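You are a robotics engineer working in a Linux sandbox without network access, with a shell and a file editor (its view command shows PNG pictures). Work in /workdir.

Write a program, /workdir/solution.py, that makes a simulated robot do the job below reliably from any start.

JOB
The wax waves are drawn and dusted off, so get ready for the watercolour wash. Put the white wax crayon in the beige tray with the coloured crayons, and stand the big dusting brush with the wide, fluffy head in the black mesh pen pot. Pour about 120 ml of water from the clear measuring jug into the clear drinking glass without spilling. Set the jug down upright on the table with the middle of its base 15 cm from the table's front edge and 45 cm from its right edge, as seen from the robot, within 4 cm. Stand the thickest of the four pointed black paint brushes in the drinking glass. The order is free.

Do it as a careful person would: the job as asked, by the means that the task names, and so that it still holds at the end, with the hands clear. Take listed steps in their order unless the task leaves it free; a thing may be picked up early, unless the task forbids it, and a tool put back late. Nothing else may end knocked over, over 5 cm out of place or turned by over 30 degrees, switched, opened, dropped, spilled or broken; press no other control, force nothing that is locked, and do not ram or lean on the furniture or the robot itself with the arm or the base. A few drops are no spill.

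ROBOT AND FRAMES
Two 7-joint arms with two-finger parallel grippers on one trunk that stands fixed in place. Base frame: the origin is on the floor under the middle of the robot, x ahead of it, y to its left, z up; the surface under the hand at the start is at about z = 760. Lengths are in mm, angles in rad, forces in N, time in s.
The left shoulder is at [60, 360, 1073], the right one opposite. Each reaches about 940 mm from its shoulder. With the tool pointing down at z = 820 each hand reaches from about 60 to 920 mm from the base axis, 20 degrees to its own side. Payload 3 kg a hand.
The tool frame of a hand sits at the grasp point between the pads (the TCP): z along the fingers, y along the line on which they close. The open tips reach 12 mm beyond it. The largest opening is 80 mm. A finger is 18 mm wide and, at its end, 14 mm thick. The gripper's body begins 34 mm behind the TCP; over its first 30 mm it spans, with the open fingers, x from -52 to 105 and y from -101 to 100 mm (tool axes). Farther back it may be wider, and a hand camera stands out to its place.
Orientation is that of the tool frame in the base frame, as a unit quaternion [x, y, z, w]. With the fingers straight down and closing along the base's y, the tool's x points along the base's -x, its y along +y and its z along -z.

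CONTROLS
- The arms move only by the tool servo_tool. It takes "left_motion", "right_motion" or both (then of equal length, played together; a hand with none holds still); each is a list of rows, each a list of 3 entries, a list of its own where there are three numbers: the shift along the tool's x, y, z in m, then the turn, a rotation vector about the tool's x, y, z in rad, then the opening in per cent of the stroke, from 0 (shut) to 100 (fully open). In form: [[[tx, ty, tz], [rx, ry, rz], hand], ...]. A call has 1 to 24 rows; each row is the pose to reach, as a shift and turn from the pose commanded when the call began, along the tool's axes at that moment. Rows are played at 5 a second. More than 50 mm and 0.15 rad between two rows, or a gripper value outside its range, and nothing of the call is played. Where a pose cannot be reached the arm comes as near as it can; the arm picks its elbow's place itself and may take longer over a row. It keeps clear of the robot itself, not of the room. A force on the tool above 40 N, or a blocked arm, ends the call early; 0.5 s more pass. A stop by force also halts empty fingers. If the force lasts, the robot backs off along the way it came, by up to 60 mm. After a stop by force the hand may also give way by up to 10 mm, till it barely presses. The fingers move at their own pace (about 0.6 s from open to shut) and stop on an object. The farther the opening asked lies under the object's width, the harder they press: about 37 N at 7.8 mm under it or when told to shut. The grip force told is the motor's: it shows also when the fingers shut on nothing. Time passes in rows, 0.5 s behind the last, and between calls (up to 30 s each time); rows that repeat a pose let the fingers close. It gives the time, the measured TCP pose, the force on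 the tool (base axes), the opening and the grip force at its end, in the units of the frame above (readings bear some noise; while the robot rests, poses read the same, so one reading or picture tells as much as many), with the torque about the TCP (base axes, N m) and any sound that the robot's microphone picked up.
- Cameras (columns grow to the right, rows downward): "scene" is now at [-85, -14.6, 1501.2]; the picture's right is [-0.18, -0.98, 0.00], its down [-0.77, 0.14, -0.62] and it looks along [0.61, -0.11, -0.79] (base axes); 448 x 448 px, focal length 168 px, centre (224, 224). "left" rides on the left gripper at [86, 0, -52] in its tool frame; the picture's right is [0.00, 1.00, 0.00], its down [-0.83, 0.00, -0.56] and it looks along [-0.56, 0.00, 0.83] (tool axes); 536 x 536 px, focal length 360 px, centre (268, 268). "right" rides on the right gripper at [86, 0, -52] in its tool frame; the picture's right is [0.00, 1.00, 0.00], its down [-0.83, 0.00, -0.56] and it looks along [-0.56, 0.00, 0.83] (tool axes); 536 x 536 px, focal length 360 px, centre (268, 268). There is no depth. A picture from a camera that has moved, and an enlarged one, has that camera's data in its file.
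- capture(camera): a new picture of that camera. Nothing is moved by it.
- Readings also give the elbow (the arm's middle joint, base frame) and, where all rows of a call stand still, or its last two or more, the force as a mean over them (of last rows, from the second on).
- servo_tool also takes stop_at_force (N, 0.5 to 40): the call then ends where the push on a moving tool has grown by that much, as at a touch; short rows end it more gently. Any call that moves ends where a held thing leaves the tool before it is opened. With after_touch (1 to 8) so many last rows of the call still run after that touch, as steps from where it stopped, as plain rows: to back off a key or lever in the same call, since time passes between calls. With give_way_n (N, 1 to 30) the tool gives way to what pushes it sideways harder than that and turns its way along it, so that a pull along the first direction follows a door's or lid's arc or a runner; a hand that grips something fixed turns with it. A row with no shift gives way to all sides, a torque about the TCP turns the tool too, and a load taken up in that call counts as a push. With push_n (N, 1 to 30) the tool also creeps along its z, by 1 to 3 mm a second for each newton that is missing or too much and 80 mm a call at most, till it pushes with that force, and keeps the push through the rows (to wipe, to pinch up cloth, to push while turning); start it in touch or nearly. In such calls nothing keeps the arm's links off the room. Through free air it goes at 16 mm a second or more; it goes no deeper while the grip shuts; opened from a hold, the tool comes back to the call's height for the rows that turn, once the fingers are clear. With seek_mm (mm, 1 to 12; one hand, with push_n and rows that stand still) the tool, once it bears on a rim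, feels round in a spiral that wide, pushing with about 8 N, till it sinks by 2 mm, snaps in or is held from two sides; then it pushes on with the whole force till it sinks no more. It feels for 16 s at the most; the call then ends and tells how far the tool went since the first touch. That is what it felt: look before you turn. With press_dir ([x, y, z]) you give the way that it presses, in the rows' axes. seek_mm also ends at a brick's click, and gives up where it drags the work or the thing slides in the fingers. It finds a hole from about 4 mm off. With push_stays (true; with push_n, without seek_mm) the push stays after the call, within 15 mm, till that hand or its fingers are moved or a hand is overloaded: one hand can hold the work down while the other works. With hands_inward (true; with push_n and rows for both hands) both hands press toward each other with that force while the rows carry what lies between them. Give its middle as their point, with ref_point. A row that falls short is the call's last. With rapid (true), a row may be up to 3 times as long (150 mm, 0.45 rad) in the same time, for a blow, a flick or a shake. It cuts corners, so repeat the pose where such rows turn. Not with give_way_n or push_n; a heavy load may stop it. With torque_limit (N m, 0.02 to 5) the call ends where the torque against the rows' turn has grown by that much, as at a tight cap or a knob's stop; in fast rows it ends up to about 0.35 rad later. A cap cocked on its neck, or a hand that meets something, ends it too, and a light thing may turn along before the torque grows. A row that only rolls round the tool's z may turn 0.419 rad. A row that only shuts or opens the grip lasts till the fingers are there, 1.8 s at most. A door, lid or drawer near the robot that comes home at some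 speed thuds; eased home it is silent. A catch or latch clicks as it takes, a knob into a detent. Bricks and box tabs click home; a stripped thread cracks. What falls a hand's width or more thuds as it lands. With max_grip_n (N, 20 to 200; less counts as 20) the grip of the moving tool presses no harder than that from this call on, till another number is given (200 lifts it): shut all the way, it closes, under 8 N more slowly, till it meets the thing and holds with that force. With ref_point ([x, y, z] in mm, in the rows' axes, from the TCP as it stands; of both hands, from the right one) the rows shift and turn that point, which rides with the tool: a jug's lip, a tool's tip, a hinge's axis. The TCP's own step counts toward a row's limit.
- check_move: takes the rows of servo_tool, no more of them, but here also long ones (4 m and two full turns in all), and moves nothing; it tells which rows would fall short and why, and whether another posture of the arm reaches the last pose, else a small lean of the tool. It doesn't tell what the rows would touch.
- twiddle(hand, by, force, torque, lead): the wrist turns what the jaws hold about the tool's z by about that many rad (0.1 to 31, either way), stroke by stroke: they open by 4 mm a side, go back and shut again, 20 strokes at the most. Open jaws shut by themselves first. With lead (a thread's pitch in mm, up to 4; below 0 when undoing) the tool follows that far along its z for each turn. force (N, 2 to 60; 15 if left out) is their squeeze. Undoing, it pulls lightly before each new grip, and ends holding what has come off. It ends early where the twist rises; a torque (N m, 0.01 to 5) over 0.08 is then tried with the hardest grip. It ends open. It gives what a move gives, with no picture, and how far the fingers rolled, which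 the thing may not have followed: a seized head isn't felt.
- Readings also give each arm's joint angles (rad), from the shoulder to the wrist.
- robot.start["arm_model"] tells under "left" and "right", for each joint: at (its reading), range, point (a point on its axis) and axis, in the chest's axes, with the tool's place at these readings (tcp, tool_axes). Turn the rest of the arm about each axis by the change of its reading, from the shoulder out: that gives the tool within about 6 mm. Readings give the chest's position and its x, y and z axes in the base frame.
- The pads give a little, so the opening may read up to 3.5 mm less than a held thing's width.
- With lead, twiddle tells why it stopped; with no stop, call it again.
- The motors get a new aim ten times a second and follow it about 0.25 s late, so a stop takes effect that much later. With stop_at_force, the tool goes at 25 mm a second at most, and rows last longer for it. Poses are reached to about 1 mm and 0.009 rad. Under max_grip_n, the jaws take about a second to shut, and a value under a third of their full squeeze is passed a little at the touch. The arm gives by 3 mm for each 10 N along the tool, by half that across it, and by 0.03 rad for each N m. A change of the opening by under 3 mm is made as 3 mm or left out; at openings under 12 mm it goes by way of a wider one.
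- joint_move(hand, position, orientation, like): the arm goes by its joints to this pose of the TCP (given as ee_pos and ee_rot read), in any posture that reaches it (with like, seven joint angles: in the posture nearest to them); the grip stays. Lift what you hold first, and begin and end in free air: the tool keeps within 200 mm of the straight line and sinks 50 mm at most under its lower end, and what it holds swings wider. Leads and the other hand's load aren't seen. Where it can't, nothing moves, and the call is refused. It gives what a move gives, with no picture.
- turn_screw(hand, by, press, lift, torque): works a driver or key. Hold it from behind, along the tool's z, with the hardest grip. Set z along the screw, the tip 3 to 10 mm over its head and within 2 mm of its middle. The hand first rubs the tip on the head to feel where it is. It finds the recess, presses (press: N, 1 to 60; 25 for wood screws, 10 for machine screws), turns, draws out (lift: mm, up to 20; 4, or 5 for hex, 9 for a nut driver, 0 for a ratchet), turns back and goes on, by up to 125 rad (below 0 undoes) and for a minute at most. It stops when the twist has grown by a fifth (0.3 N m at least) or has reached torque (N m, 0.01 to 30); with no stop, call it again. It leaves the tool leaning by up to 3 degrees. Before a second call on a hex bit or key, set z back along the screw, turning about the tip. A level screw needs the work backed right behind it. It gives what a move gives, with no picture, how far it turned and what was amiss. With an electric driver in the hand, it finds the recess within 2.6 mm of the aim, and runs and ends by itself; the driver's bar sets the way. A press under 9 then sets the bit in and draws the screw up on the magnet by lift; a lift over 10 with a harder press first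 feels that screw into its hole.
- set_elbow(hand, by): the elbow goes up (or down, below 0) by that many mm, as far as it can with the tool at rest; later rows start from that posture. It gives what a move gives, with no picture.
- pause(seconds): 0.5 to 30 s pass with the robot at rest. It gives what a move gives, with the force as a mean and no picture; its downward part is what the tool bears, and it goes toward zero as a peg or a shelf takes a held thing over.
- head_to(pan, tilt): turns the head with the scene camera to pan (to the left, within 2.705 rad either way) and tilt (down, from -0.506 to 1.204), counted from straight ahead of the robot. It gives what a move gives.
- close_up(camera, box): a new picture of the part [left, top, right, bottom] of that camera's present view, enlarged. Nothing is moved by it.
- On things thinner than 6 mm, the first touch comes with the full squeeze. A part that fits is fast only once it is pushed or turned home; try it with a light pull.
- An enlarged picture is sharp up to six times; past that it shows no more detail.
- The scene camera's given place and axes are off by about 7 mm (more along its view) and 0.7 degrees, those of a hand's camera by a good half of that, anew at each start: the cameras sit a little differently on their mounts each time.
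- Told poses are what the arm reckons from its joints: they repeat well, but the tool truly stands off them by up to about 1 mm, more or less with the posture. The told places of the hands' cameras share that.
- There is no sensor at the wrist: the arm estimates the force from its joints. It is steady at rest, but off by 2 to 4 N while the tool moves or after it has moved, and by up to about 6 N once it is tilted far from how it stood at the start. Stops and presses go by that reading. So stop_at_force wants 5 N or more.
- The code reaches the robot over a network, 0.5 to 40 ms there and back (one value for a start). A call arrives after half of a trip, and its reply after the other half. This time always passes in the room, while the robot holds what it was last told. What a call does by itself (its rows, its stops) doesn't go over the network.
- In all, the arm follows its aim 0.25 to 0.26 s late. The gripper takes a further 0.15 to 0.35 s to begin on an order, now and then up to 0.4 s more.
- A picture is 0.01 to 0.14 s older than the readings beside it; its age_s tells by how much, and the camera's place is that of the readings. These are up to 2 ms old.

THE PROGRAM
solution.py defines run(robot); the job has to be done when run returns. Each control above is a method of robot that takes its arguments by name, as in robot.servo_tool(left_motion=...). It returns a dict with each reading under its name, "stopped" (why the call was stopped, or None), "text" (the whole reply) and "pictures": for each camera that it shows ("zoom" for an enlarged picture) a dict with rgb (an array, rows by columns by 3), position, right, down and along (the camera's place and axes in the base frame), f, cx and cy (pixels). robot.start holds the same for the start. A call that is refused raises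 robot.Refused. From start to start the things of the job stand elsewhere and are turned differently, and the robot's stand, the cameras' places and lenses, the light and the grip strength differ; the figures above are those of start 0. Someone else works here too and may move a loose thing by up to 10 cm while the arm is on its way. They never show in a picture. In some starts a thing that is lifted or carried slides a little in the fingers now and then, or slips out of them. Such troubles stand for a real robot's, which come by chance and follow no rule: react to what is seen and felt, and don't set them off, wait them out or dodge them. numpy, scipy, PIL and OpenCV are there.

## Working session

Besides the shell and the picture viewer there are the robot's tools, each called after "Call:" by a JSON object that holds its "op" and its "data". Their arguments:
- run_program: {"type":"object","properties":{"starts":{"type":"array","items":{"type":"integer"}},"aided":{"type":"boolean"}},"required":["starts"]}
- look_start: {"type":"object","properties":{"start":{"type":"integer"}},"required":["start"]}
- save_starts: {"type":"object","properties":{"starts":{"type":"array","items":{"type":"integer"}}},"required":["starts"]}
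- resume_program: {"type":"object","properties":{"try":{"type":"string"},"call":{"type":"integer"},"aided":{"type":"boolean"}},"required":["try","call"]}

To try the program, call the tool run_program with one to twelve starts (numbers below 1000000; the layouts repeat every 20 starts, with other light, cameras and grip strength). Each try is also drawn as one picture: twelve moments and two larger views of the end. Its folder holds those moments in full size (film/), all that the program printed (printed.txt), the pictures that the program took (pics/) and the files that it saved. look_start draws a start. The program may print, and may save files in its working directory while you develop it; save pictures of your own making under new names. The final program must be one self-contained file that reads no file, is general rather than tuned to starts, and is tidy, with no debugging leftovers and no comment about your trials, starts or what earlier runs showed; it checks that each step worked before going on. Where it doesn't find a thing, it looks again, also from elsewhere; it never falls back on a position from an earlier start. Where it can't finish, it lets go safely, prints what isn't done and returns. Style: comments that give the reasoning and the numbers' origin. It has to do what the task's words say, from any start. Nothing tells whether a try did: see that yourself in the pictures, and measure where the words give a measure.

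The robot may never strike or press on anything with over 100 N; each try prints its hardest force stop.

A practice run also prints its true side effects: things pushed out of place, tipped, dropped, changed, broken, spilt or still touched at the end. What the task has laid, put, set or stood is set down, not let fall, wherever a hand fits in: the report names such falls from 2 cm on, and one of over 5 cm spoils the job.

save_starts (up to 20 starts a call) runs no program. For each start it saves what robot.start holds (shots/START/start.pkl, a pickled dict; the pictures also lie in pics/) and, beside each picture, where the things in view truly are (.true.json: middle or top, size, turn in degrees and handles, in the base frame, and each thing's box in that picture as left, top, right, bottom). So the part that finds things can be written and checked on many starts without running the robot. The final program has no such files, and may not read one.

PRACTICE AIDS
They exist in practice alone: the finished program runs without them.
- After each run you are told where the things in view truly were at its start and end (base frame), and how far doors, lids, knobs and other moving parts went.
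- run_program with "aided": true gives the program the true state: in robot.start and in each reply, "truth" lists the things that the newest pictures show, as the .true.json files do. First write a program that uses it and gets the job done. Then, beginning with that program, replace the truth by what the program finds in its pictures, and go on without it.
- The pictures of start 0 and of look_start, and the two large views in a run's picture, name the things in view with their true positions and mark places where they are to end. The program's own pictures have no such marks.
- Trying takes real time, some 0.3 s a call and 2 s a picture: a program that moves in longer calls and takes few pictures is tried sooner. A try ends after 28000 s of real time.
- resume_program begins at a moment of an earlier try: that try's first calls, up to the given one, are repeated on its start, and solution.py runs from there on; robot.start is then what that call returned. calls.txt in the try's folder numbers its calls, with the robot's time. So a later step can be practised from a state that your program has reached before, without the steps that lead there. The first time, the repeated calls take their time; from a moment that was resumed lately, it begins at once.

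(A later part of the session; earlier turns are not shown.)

Call:
{"op": "run_program", "data": {"starts": [3,13,9,1,5,7,11,14], "aided": true}}

```text
start 3: the program ran to its end; ended at 505 s after 248 calls; force stops 0; side effects: none; picture: runs/022_start3/film.png
truly, at the start (base frame, mm): white wax crayon middle [736.0, 5.0, 768.0], turned 93.0 degrees; crayon tray top [344.0, 272.0, 762.0], turned -69.0 degrees; soft dusting brush middle [347.0, -41.0, 770.0], turned 68.0 degrees; measuring jug middle [394.0, -295.0, 832.0], turned 72.0 degrees; brush glass middle [477.0, -46.0, 806.0], turned 32.0 degrees; front of the craft table top [405.0, -50.0, 760.0], turned -90.0 degrees; thick paint brush middle [562.0, -9.0, 766.0], turned -86.0 degrees; mixing flap middle [618.0, -221.0, 771.0], turned to 180.0 degrees (shut 0.0, open 180.0); pen pot middle [528.0, 253.0, 809.0], turned -165.0 degrees; fine paint brush middle [672.0, 174.0, 763.0], turned 4.0 degrees; thin paint brush middle [692.0, 165.0, 764.0], turned 7.0 degrees; medium paint brush middle [701.0, 184.0, 765.0], turned 0.0 degrees; narrow brush towel middle [711.0, 178.0, 760.0], its own corners [[596.0, 216.0, 760.0], [598.0, 136.0, 760.0], [827.0, 141.0, 762.0], [825.0, 220.0, 761.0]], 100% lying open; pink paint pan middle [661.0, -245.0, 766.0], turned -101.0 degrees; dark indigo paint pan middle [658.0, -261.0, 766.0], turned -101.0 degrees; orange pan of yellow paint middle [665.0, -222.0, 766.0], turned -101.0 degrees
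truly, at the end (base frame, mm): white wax crayon middle [353.0, 242.0, 766.0], turned -17.0 degrees; crayon tray top [344.0, 272.0, 762.0], turned -69.0 degrees; soft dusting brush middle [508.0, 259.0, 849.0], turned 164.0 degrees; pen pot top [528.0, 253.0, 764.0], turned -165.0 degrees; measuring jug middle [431.0, -331.0, 832.0], turned 59.0 degrees; brush glass middle [472.0, -48.0, 806.0], turned 33.0 degrees; front of the craft table top [405.0, -50.0, 760.0], turned -90.0 degrees; thick paint brush middle [436.0, -53.0, 862.0], turned 3.0 degrees; brush glass top [472.0, -48.0, 772.0], turned 33.0 degrees; roll of paper tape middle [595.0, -560.0, 766.0], turned -90.0 degrees
truly, parts that move: mixing flap turns from 0 (shut) to 180 (open) degrees: 180 at the start, 180 to 180 on the way, 180 at the end; heat tool switch slides from 0 (shut) to 12 (open) mm: 0 at the start, 0 to 0 on the way, 0 at the end; watercolour tin lid turns from 0 (shut) to 180 (open) degrees: 180 at the start, 180 to 180 on the way, 180 at the end
shift True
The jug stands 293 mm from the front edge and 475 mm from the right one.
The jug stands 151 mm from the front edge and 451 mm from the right one.
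Trouble: the white crayon has been moved.
Trouble: the hand met something on its way down to the dusting brush.
Trouble: the hand met something on its way down to the thick paint brush.
undone []

start 13: the program ran to its end; ended at 594 s after 305 calls; force stops 0; side effects: none; picture: runs/022_start13/film.png
truly, at the start (base frame, mm): white wax crayon middle [736.0, 105.0, 768.0], turned 93.0 degrees; crayon tray top [466.0, 173.0, 762.0], turned -73.0 degrees; soft dusting brush middle [301.0, 0.0, 770.0], turned -92.0 degrees; pen pot top [529.0, 367.0, 764.0], turned -15.0 degrees; measuring jug middle [368.0, -256.0, 832.0], turned 30.0 degrees; brush glass middle [445.0, -42.0, 806.0], turned -22.0 degrees; front of the craft table top [405.0, 50.0, 760.0], turned -90.0 degrees; thick paint brush middle [581.0, 114.0, 766.0], turned -89.0 degrees; pen pot middle [529.0, 367.0, 809.0], turned -15.0 degrees; yellow wax crayon middle [448.0, 234.0, 766.0], turned 17.0 degrees; orange wax crayon middle [451.0, 223.0, 766.0], turned 18.0 degrees; red wax crayon middle [454.0, 212.0, 766.0], turned 17.0 degrees; blue wax crayon middle [458.0, 201.0, 766.0], turned 18.0 degrees; green wax crayon middle [461.0, 190.0, 766.0], turned 17.0 degrees; crayon tray middle [466.0, 173.0, 769.0], turned -73.0 degrees; fine paint brush middle [672.0, 273.0, 763.0], turned 4.0 degrees
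truly, at the end (base frame, mm): white wax crayon middle [475.0, 144.0, 766.0], turned 160.0 degrees; crayon tray top [466.0, 173.0, 762.0], turned -73.0 degrees; soft dusting brush middle [509.0, 368.0, 850.0], turned 178.0 degrees; pen pot top [529.0, 367.0, 764.0], turned -15.0 degrees; measuring jug middle [438.0, -237.0, 832.0], turned 30.0 degrees; brush glass middle [445.0, -42.0, 806.0], turned -22.0 degrees; front of the craft table top [405.0, 50.0, 760.0], turned -90.0 degrees; thick paint brush middle [411.0, -27.0, 862.0], turned -19.0 degrees; pen pot middle [529.0, 367.0, 809.0], turned -15.0 degrees; roll of paper tape middle [595.0, -460.0, 766.0], turned -90.0 degrees
truly, parts that move: mixing flap turns from 0 (shut) to 180 (open) degrees: 180 at the start, 180 to 180 on the way, 180 at the end; heat tool switch slides from 0 (shut) to 12 (open) mm: 0 at the start, 0 to 0 on the way, 0 at the end; pan clip slides from 0 (shut) to 1 (open) mm: -0.1 at the start, -0.1 to -0.1 on the way, -0.1 at the end
shift True
The jug stands 254 mm from the front edge and 389 mm from the right one.
The jug stands 152 mm from the front edge and 452 mm from the right one.
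Trouble: the white crayon has been moved.
Trouble: the dusting brush has been moved.
Trouble: the thick paint brush has been moved.
Trouble: the thick paint brush slipped out of the fingers.
undone []

start 9: the program ran to its end; ended at 549 s after 258 calls; force stops 0; side effects: none; picture: runs/022_start9/film.png
truly, at the start (base frame, mm): white wax crayon middle [736.0, 155.0, 768.0], turned 93.0 degrees; crayon tray top [415.0, 419.0, 762.0], turned 87.0 degrees; soft dusting brush middle [330.0, 180.0, 770.0], turned -90.0 degrees; pen pot top [531.0, 349.0, 764.0], turned 96.0 degrees; measuring jug middle [488.0, -207.0, 832.0], turned 44.0 degrees; brush glass middle [411.0, 65.0, 806.0], turned 18.0 degrees; front of the craft table top [405.0, 100.0, 760.0], turned -90.0 degrees; thick paint brush middle [552.0, 49.0, 766.0], turned 81.0 degrees; pen pot middle [531.0, 349.0, 809.0], turned 96.0 degrees; mixing flap middle [618.0, -71.0, 771.0], turned to 180.0 degrees (shut 0.0, open 180.0); pink paint pan middle [661.0, -95.0, 766.0], turned -101.0 degrees; dark indigo paint pan middle [658.0, -111.0, 766.0], turned -101.0 degrees; orange pan of yellow paint middle [665.0, -73.0, 766.0], turned -101.0 degrees; brown paint pan middle [655.0, -127.0, 766.0], turned -101.0 degrees; dark violet paint pan middle [669.0, -54.0, 766.0], turned -101.0 degrees; crimson paint pan middle [673.0, -33.0, 766.0], turned -101.0 degrees
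truly, at the end (base frame, mm): white wax crayon middle [415.0, 450.0, 766.0], turned 138.0 degrees; crayon tray top [415.0, 419.0, 762.0], turned 87.0 degrees; soft dusting brush middle [512.0, 358.0, 849.0], turned 159.0 degrees; pen pot top [531.0, 349.0, 764.0], turned 96.0 degrees; measuring jug middle [488.0, -207.0, 832.0], turned 44.0 degrees; brush glass middle [411.0, 65.0, 806.0], turned 18.0 degrees; front of the craft table top [405.0, 100.0, 760.0], turned -90.0 degrees; thick paint brush middle [389.0, 35.0, 864.0], turned 36.0 degrees; crayon tray middle [415.0, 419.0, 769.0], turned 87.0 degrees; green wax crayon middle [414.0, 401.0, 766.0], turned 177.0 degrees; blue wax crayon middle [414.0, 389.0, 766.0], turned 178.0 degrees; red wax crayon middle [413.0, 378.0, 766.0], turned 177.0 degrees; pen pot middle [531.0, 349.0, 809.0], turned 96.0 degrees; orange wax crayon middle [413.0, 366.0, 766.0], turned 178.0 degrees; yellow wax crayon middle [412.0, 355.0, 766.0], turned 177.0 degrees
truly, parts that move: mixing flap turns from 0 (shut) to 180 (open) degrees: 180 at the start, 180 to 180 on the way, 180 at the end; heat tool switch slides from 0 (shut) to 12 (open) mm: 0 at the start, 0 to 0 on the way, 0 at the end; watercolour tin lid turns from 0 (shut) to 180 (open) degrees: 180 at the start, 180 to 180 on the way, 180 at the end; pan clip slides from 0 (shut) to 1 (open) mm: -0.1 at the start, -0.1 to -0.1 on the way, -0.1 at the end
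reloc True
reloc True
Trouble: the thick paint brush slipped out of the fingers.
Trouble: the thick paint brush slipped out of the fingers.
reloc True
Trouble: the left arm fell short.
undone []

start 1: the program ran to its end; ended at 621 s after 315 calls; force stops 1, the hardest at 40 N; side effects: none; picture: runs/022_start1/film.png
truly, at the start (base frame, mm): white wax crayon middle [736.0, 105.0, 768.0], turned 93.0 degrees; crayon tray top [394.0, 397.0, 762.0], turned -124.0 degrees; soft dusting brush middle [313.0, -13.0, 770.0], turned 112.0 degrees; pen pot top [540.0, 340.0, 764.0], turned -90.0 degrees; measuring jug middle [383.0, -194.0, 832.0], turned 5.0 degrees; brush glass middle [388.0, 224.0, 806.0], turned 85.0 degrees; front of the craft table top [405.0, 50.0, 760.0], turned -90.0 degrees; thick paint brush middle [535.0, 38.0, 766.0], turned -74.0 degrees; pen pot middle [540.0, 340.0, 809.0], turned -90.0 degrees; crayon tray middle [394.0, 397.0, 769.0], turned -124.0 degrees; green wax crayon middle [404.0, 412.0, 766.0], turned -34.0 degrees; blue wax crayon middle [410.0, 421.0, 766.0], turned -33.0 degrees; red wax crayon middle [417.0, 431.0, 766.0], turned -34.0 degrees; orange wax crayon middle [423.0, 441.0, 766.0], turned -33.0 degrees; yellow wax crayon middle [430.0, 450.0, 766.0], turned -34.0 degrees; fine paint brush middle [672.0, 274.0, 763.0], turned 4.0 degrees
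truly, at the end (base frame, mm): white wax crayon middle [380.0, 370.0, 766.0], turned -72.0 degrees; crayon tray top [394.0, 397.0, 762.0], turned -124.0 degrees; soft dusting brush middle [633.0, 550.0, 771.0], turned 31.0 degrees; pen pot top [540.0, 340.0, 764.0], turned -90.0 degrees; measuring jug middle [383.0, -194.0, 832.0], turned 5.0 degrees; brush glass middle [388.0, 224.0, 806.0], turned 85.0 degrees; front of the craft table top [405.0, 50.0, 760.0], turned -90.0 degrees; thick paint brush middle [351.0, 219.0, 862.0], turned 2.0 degrees; yellow wax crayon middle [430.0, 450.0, 766.0], turned -34.0 degrees; orange wax crayon middle [423.0, 441.0, 766.0], turned -33.0 degrees; red wax crayon middle [417.0, 431.0, 766.0], turned -34.0 degrees; blue wax crayon middle [410.0, 421.0, 766.0], turned -33.0 degrees; green wax crayon middle [404.0, 412.0, 766.0], turned -34.0 degrees; crayon tray middle [394.0, 397.0, 769.0], turned -124.0 degrees; pen pot middle [540.0, 340.0, 809.0], turned -90.0 degrees; roll of paper tape middle [595.0, -460.0, 766.0], turned -90.0 degrees
truly, parts that move: mixing flap turns from 0 (shut) to 180 (open) degrees: 180 at the start, 180 to 180 on the way, 180 at the end; heat tool switch slides from 0 (shut) to 12 (open) mm: 0 at the start, 0 to 0 on the way, 0 at the end; watercolour tin lid turns from 0 (shut) to 180 (open) degrees: 180 at the start, 180 to 180 on the way, 180 at the end; pan clip slides from 0 (shut) to 1 (open) mm: -0.1 at the start, -0.1 to -0.1 on the way, -0.1 at the end
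Trouble: the white crayon slipped out of the fingers.
Trouble: the left arm was stopped: stopped in row 1 (left hand): the force on the tool passed its limit at 40 N (the readings are from after the stop); the commanded pose is now the measured one.
Trouble: the dusting brush slipped out of the fingers.
Trouble: the dusting brush is nowhere to be seen.
Trouble: the thick paint brush slipped out of the fingers.
Trouble: the dusting brush is nowhere to be seen.
undone ['stand the dusting brush in the pen pot']

start 5: the program ran to its end; ended at 608 s after 304 calls; force stops 0; side effects: dusting brush was dropped, not set down; wax crayon was dropped, not set down; white wax crayon was let fall 14 cm into its place; picture: runs/022_start5/film.png
truly, at the start (base frame, mm): white wax crayon middle [786.0, 5.0, 768.0], turned 93.0 degrees; crayon tray top [447.0, 237.0, 762.0], turned 66.0 degrees; soft dusting brush middle [362.0, 15.0, 770.0], turned 104.0 degrees; pen pot top [590.0, 240.0, 764.0], turned -90.0 degrees; measuring jug middle [413.0, -336.0, 832.0], turned -39.0 degrees; brush glass middle [481.0, -13.0, 806.0], turned 151.0 degrees; front of the craft table top [455.0, -50.0, 760.0], turned -90.0 degrees; thick paint brush middle [603.0, -34.0, 766.0], turned 75.0 degrees; pen pot middle [590.0, 240.0, 809.0], turned -90.0 degrees; green wax crayon middle [440.0, 220.0, 766.0], turned 156.0 degrees; blue wax crayon middle [435.0, 210.0, 766.0], turned 158.0 degrees; crayon tray middle [447.0, 237.0, 769.0], turned 66.0 degrees; red wax crayon middle [431.0, 199.0, 766.0], turned 156.0 degrees; orange wax crayon middle [426.0, 189.0, 766.0], turned 158.0 degrees; yellow wax crayon middle [421.0, 178.0, 766.0], turned 156.0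 degrees; mixing flap middle [668.0, -221.0, 771.0], turned to 180.0 degrees (shut 0.0, open 180.0)
truly, at the end (base frame, mm): white wax crayon middle [456.0, 268.0, 766.0], turned -169.0 degrees; crayon tray top [444.0, 237.0, 762.0], turned 66.0 degrees; soft dusting brush middle [485.0, 199.0, 787.0], turned 179.0 degrees; pen pot top [592.0, 240.0, 764.0], turned -90.0 degrees; measuring jug middle [413.0, -336.0, 832.0], turned -39.0 degrees; brush glass middle [481.0, -13.0, 806.0], turned 151.0 degrees; front of the craft table top [455.0, -50.0, 760.0], turned -90.0 degrees; thick paint brush middle [448.0, 4.0, 862.0], turned -18.0 degrees
truly, parts that move: mixing flap turns from 0 (shut) to 180 (open) degrees: 180 at the start, 180 to 180 on the way, 180 at the end
Trouble: the white crayon slipped out of the fingers.
Trouble: the dusting brush slipped out of the fingers.
Trouble: no hand can get at the dusting brush.
Trouble: the fingers did not get the dusting brush.
Trouble: no hand can get at the dusting brush.
Trouble: no hand can get at the dusting brush.
Trouble: the thick paint brush slipped out of the fingers.
Trouble: the thick paint brush did not stay in the glass.
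Trouble: no hand can get at the dusting brush.
Trouble: no hand can get at the dusting brush.
Trouble: no hand can get at the dusting brush.
Trouble: no hand can get at the dusting brush.
Trouble: no hand can get at the dusting brush.
undone ['stand the dusting brush in the pen pot']

start 7: the program ran to its end; ended at 985 s after 520 calls; force stops 1, the hardest at 40 N; side effects: pen pot tipped; greeting card was pushed out of place; pen pot was pushed out of place; picture: runs/022_start7/film.png
truly, at the start (base frame, mm): white wax crayon middle [736.0, 155.0, 768.0], turned 93.0 degrees; crayon tray top [468.0, 276.0, 762.0], turned -99.0 degrees; soft dusting brush middle [297.0, 120.0, 770.0], turned -84.0 degrees; pen pot top [529.0, 434.0, 764.0], turned 86.0 degrees; measuring jug middle [384.0, -183.0, 832.0], turned 170.0 degrees; brush glass middle [443.0, 85.0, 806.0], turned -166.0 degrees; front of the craft table top [405.0, 100.0, 760.0], turned -90.0 degrees; thick paint brush middle [569.0, 70.0, 766.0], turned -105.0 degrees; pen pot middle [529.0, 434.0, 809.0], turned 86.0 degrees; yellow wax crayon middle [478.0, 339.0, 766.0], turned -9.0 degrees; orange wax crayon middle [476.0, 328.0, 766.0], turned -8.0 degrees; red wax crayon middle [474.0, 316.0, 766.0], turned -9.0 degrees; blue wax crayon middle [473.0, 305.0, 766.0], turned -8.0 degrees; fine paint brush middle [672.0, 323.0, 763.0], turned 4.0 degrees; green wax crayon middle [471.0, 294.0, 766.0], turned -9.0 degrees; medium paint brush middle [701.0, 334.0, 765.0], turned 0.0 degrees
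truly, at the end (base frame, mm): white wax crayon middle [465.0, 247.0, 766.0], turned 133.0 degrees; crayon tray top [468.0, 276.0, 762.0], turned -99.0 degrees; soft dusting brush middle [632.0, 800.0, 771.0], turned -125.0 degrees; pen pot top [526.0, 385.0, 800.0], turned 76.0 degrees; measuring jug middle [384.0, -183.0, 832.0], turned 170.0 degrees; brush glass middle [443.0, 85.0, 806.0], turned -166.0 degrees; front of the craft table top [405.0, 100.0, 760.0], turned -90.0 degrees; pen pot middle [483.0, 396.0, 799.0], turned 76.0 degrees; yellow wax crayon middle [478.0, 339.0, 766.0], turned -9.0 degrees
truly, parts that move: mixing flap turns from 0 (shut) to 180 (open) degrees: 180 at the start, 180 to 180 on the way, 180 at the end; heat tool switch slides from 0 (shut) to 12 (open) mm: 0 at the start, 0 to 0 on the way, 0 at the end; pan clip slides from 0 (shut) to 1 (open) mm: -0.1 at the start, -0.1 to -0.1 on the way, -0.1 at the end; watercolour tin lid turns from 0 (shut) to 180 (open) degrees: 180 at the start, 180 to 180 on the way, 180 at the end
Trouble: the white crayon slipped out of the fingers.
Trouble: the dusting brush slipped out of the fingers.
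Trouble: no hand can get at the dusting brush.
Trouble: the dusting brush did not stay in the pen pot.
Trouble: the dusting brush did not stay in the pen pot.
Trouble: the dusting brush could not be lined up.
Trouble: there is no free place for the dusting brush.
Trouble: there is no free place for the dusting brush.
Trouble: there is no free place for the dusting brush.
Trouble: the dusting brush slipped out of the fingers.
Trouble: no hand can get at the thick paint brush.
Trouble: the thick paint brush slipped out of the fingers.
Trouble: the thick paint brush slipped out of the fingers.
Trouble: the dusting brush is nowhere to be seen.
undone ['stand the dusting brush in the pen pot']

start 11: the program ran to its end; ended at 531 s after 260 calls; force stops 1, the hardest at 40 N; side effects: none; picture: runs/022_start11/film.png
truly, at the start (base frame, mm): white wax crayon middle [836.0, 55.0, 768.0], turned 93.0 degrees; crayon tray top [439.0, 293.0, 762.0], turned -91.0 degrees; soft dusting brush middle [394.0, -22.0, 770.0], turned 87.0 degrees; measuring jug middle [564.0, -221.0, 832.0], turned 94.0 degrees; brush glass middle [483.0, -29.0, 806.0], turned -173.0 degrees; front of the craft table top [505.0, 0.0, 760.0], turned -90.0 degrees; thick paint brush middle [670.0, 99.0, 766.0], turned -90.0 degrees; pen pot middle [642.0, 315.0, 809.0], turned 92.0 degrees; mixing flap middle [718.0, -171.0, 771.0], turned to 180.0 degrees (shut 0.0, open 180.0); crayon tray middle [439.0, 293.0, 769.0], turned -91.0 degrees; green wax crayon middle [439.0, 311.0, 766.0], turned -1.0 degrees; blue wax crayon middle [440.0, 322.0, 766.0], turned 0.0 degrees; red wax crayon middle [440.0, 334.0, 766.0], turned -1.0 degrees; orange wax crayon middle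 [440.0, 345.0, 766.0], turned 0.0 degrees; yellow wax crayon middle [440.0, 357.0, 766.0], turned -1.0 degrees; brown paint pan middle [755.0, -227.0, 766.0], turned -101.0 degrees
truly, at the end (base frame, mm): white wax crayon middle [437.0, 263.0, 766.0], turned 38.0 degrees; crayon tray top [438.0, 294.0, 762.0], turned -91.0 degrees; soft dusting brush middle [621.0, 316.0, 849.0], turned -180.0 degrees; pen pot top [642.0, 315.0, 764.0], turned 92.0 degrees; measuring jug middle [564.0, -221.0, 832.0], turned 94.0 degrees; brush glass middle [483.0, -29.0, 806.0], turned -173.0 degrees; thick paint brush middle [448.0, -16.0, 862.0], turned -17.0 degrees; yellow wax crayon middle [440.0, 358.0, 766.0], turned -1.0 degrees; orange wax crayon middle [440.0, 346.0, 766.0], turned 0.0 degrees; red wax crayon middle [439.0, 335.0, 766.0], turned -1.0 degrees
truly, parts that move: mixing flap turns from 0 (shut) to 180 (open) degrees: 180 at the start, 180 to 180 on the way, 180 at the end
Trouble: the white crayon slipped out of the fingers.
Trouble: the dusting brush slipped out of the fingers.
Trouble: the dusting brush slipped out of the fingers.
Trouble: the left arm was stopped: stopped in row 1 (left hand): the force on the tool passed its limit at 40 N (the readings are from after the stop); the commanded pose is now the measured one.
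Trouble: the thick paint brush slipped out of the fingers.
undone []

start 14: the program ran to its end; ended at 745 s after 381 calls; force stops 0; side effects: brush was dropped, not set down; wax crayon was dropped, not set down; white wax crayon was let fall 11 cm into its place; picture: runs/022_start14/film.png
truly, at the start (base frame, mm): white wax crayon middle [836.0, 205.0, 768.0], turned 93.0 degrees; crayon tray top [565.0, 284.0, 762.0], turned 15.0 degrees; soft dusting brush middle [423.0, -16.0, 770.0], turned 91.0 degrees; pen pot top [640.0, 440.0, 764.0], turned -90.0 degrees; measuring jug middle [603.0, 3.0, 832.0], turned -168.0 degrees; brush glass middle [404.0, 158.0, 806.0], turned 14.0 degrees; front of the craft table top [505.0, 150.0, 760.0], turned -90.0 degrees; thick paint brush middle [670.0, 249.0, 766.0], turned -90.0 degrees; mixing flap middle [718.0, -21.0, 771.0], turned to 180.0 degrees (shut 0.0, open 180.0); yellow wax crayon middle [503.0, 267.0, 766.0], turned 105.0 degrees; orange wax crayon middle [514.0, 270.0, 766.0], turned 107.0 degrees; brown paint pan middle [755.0, -77.0, 766.0], turned -101.0 degrees; red wax crayon middle [526.0, 273.0, 766.0], turned 105.0 degrees; dark indigo paint pan middle [758.0, -61.0, 766.0], turned -101.0 degrees; blue wax crayon middle [537.0, 276.0, 766.0], turned 107.0 degrees; pink paint pan middle [761.0, -45.0, 766.0], turned -101.0 degrees
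truly, at the end (base frame, mm): white wax crayon middle [589.0, 290.0, 766.0], turned 142.0 degrees; crayon tray top [556.0, 278.0, 762.0], turned 13.0 degrees; soft dusting brush middle [619.0, 441.0, 849.0], turned 179.0 degrees; pen pot top [640.0, 440.0, 764.0], turned -90.0 degrees; measuring jug middle [603.0, 3.0, 832.0], turned -168.0 degrees; brush glass middle [404.0, 158.0, 806.0], turned 14.0 degrees; front of the craft table top [505.0, 150.0, 760.0], turned -90.0 degrees; thick paint brush middle [551.0, 238.0, 783.0], turned 124.0 degrees; pen pot middle [640.0, 440.0, 809.0], turned -90.0 degrees
truly, parts that move: mixing flap turns from 0 (shut) to 180 (open) degrees: 180 at the start, 180 to 180 on the way, 180 at the end; pan clip slides from 0 (shut) to 1 (open) mm: -0.1 at the start, -0.1 to -0.1 on the way, -0.1 at the end
Trouble: the white crayon slipped out of the fingers.
Trouble: the dusting brush slipped out of the fingers.
Trouble: the fingers did not get the dusting brush.
Trouble: the thick paint brush slipped out of the fingers.
Trouble: the thick paint brush is nowhere to be seen.
Trouble: the thick paint brush is nowhere to be seen.
undone ['stand the thick paint brush in the glass']
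```

```bash
cd /workdir; ls; ls runs | tail -30; wc -l src/*.py; cat dev/mk.sh
```

```text
__pycache__
dev
pics
runs
shots
solution.py
src
start0
014_start75
015_start75
016_start75
017_start75
018_start75
019_start101
019_start103
019_start105
019_start106
019_start107
019_start108
019_start109
019_start116
020_start110
020_start112
020_start113
020_start117
020_start118
020_start119
020_start135
020_start136
021_start10
022_start1
022_start11
022_start13
022_start14
022_start3
022_start5
022_start7
022_start9
  152 src/a_geometry.py
  294 src/b_vision.py
  124 src/c_things.py
   97 src/d_table.py
   30 src/e_water.py
  183 src/f_arm.py
  226 src/g_bench.py
  680 src/h_jobs.py
 1786 total
#!/bin/bash
cd /workdir; cat src/[a-z]_*.py > solution.py
if [ "$1" != final ]; then cat dev/debug.py >> solution.py; for f in "$@"; do cat dev/$f >> solution.py; done; fi
python -m py_compile solution.py && wc -l solution.py
```

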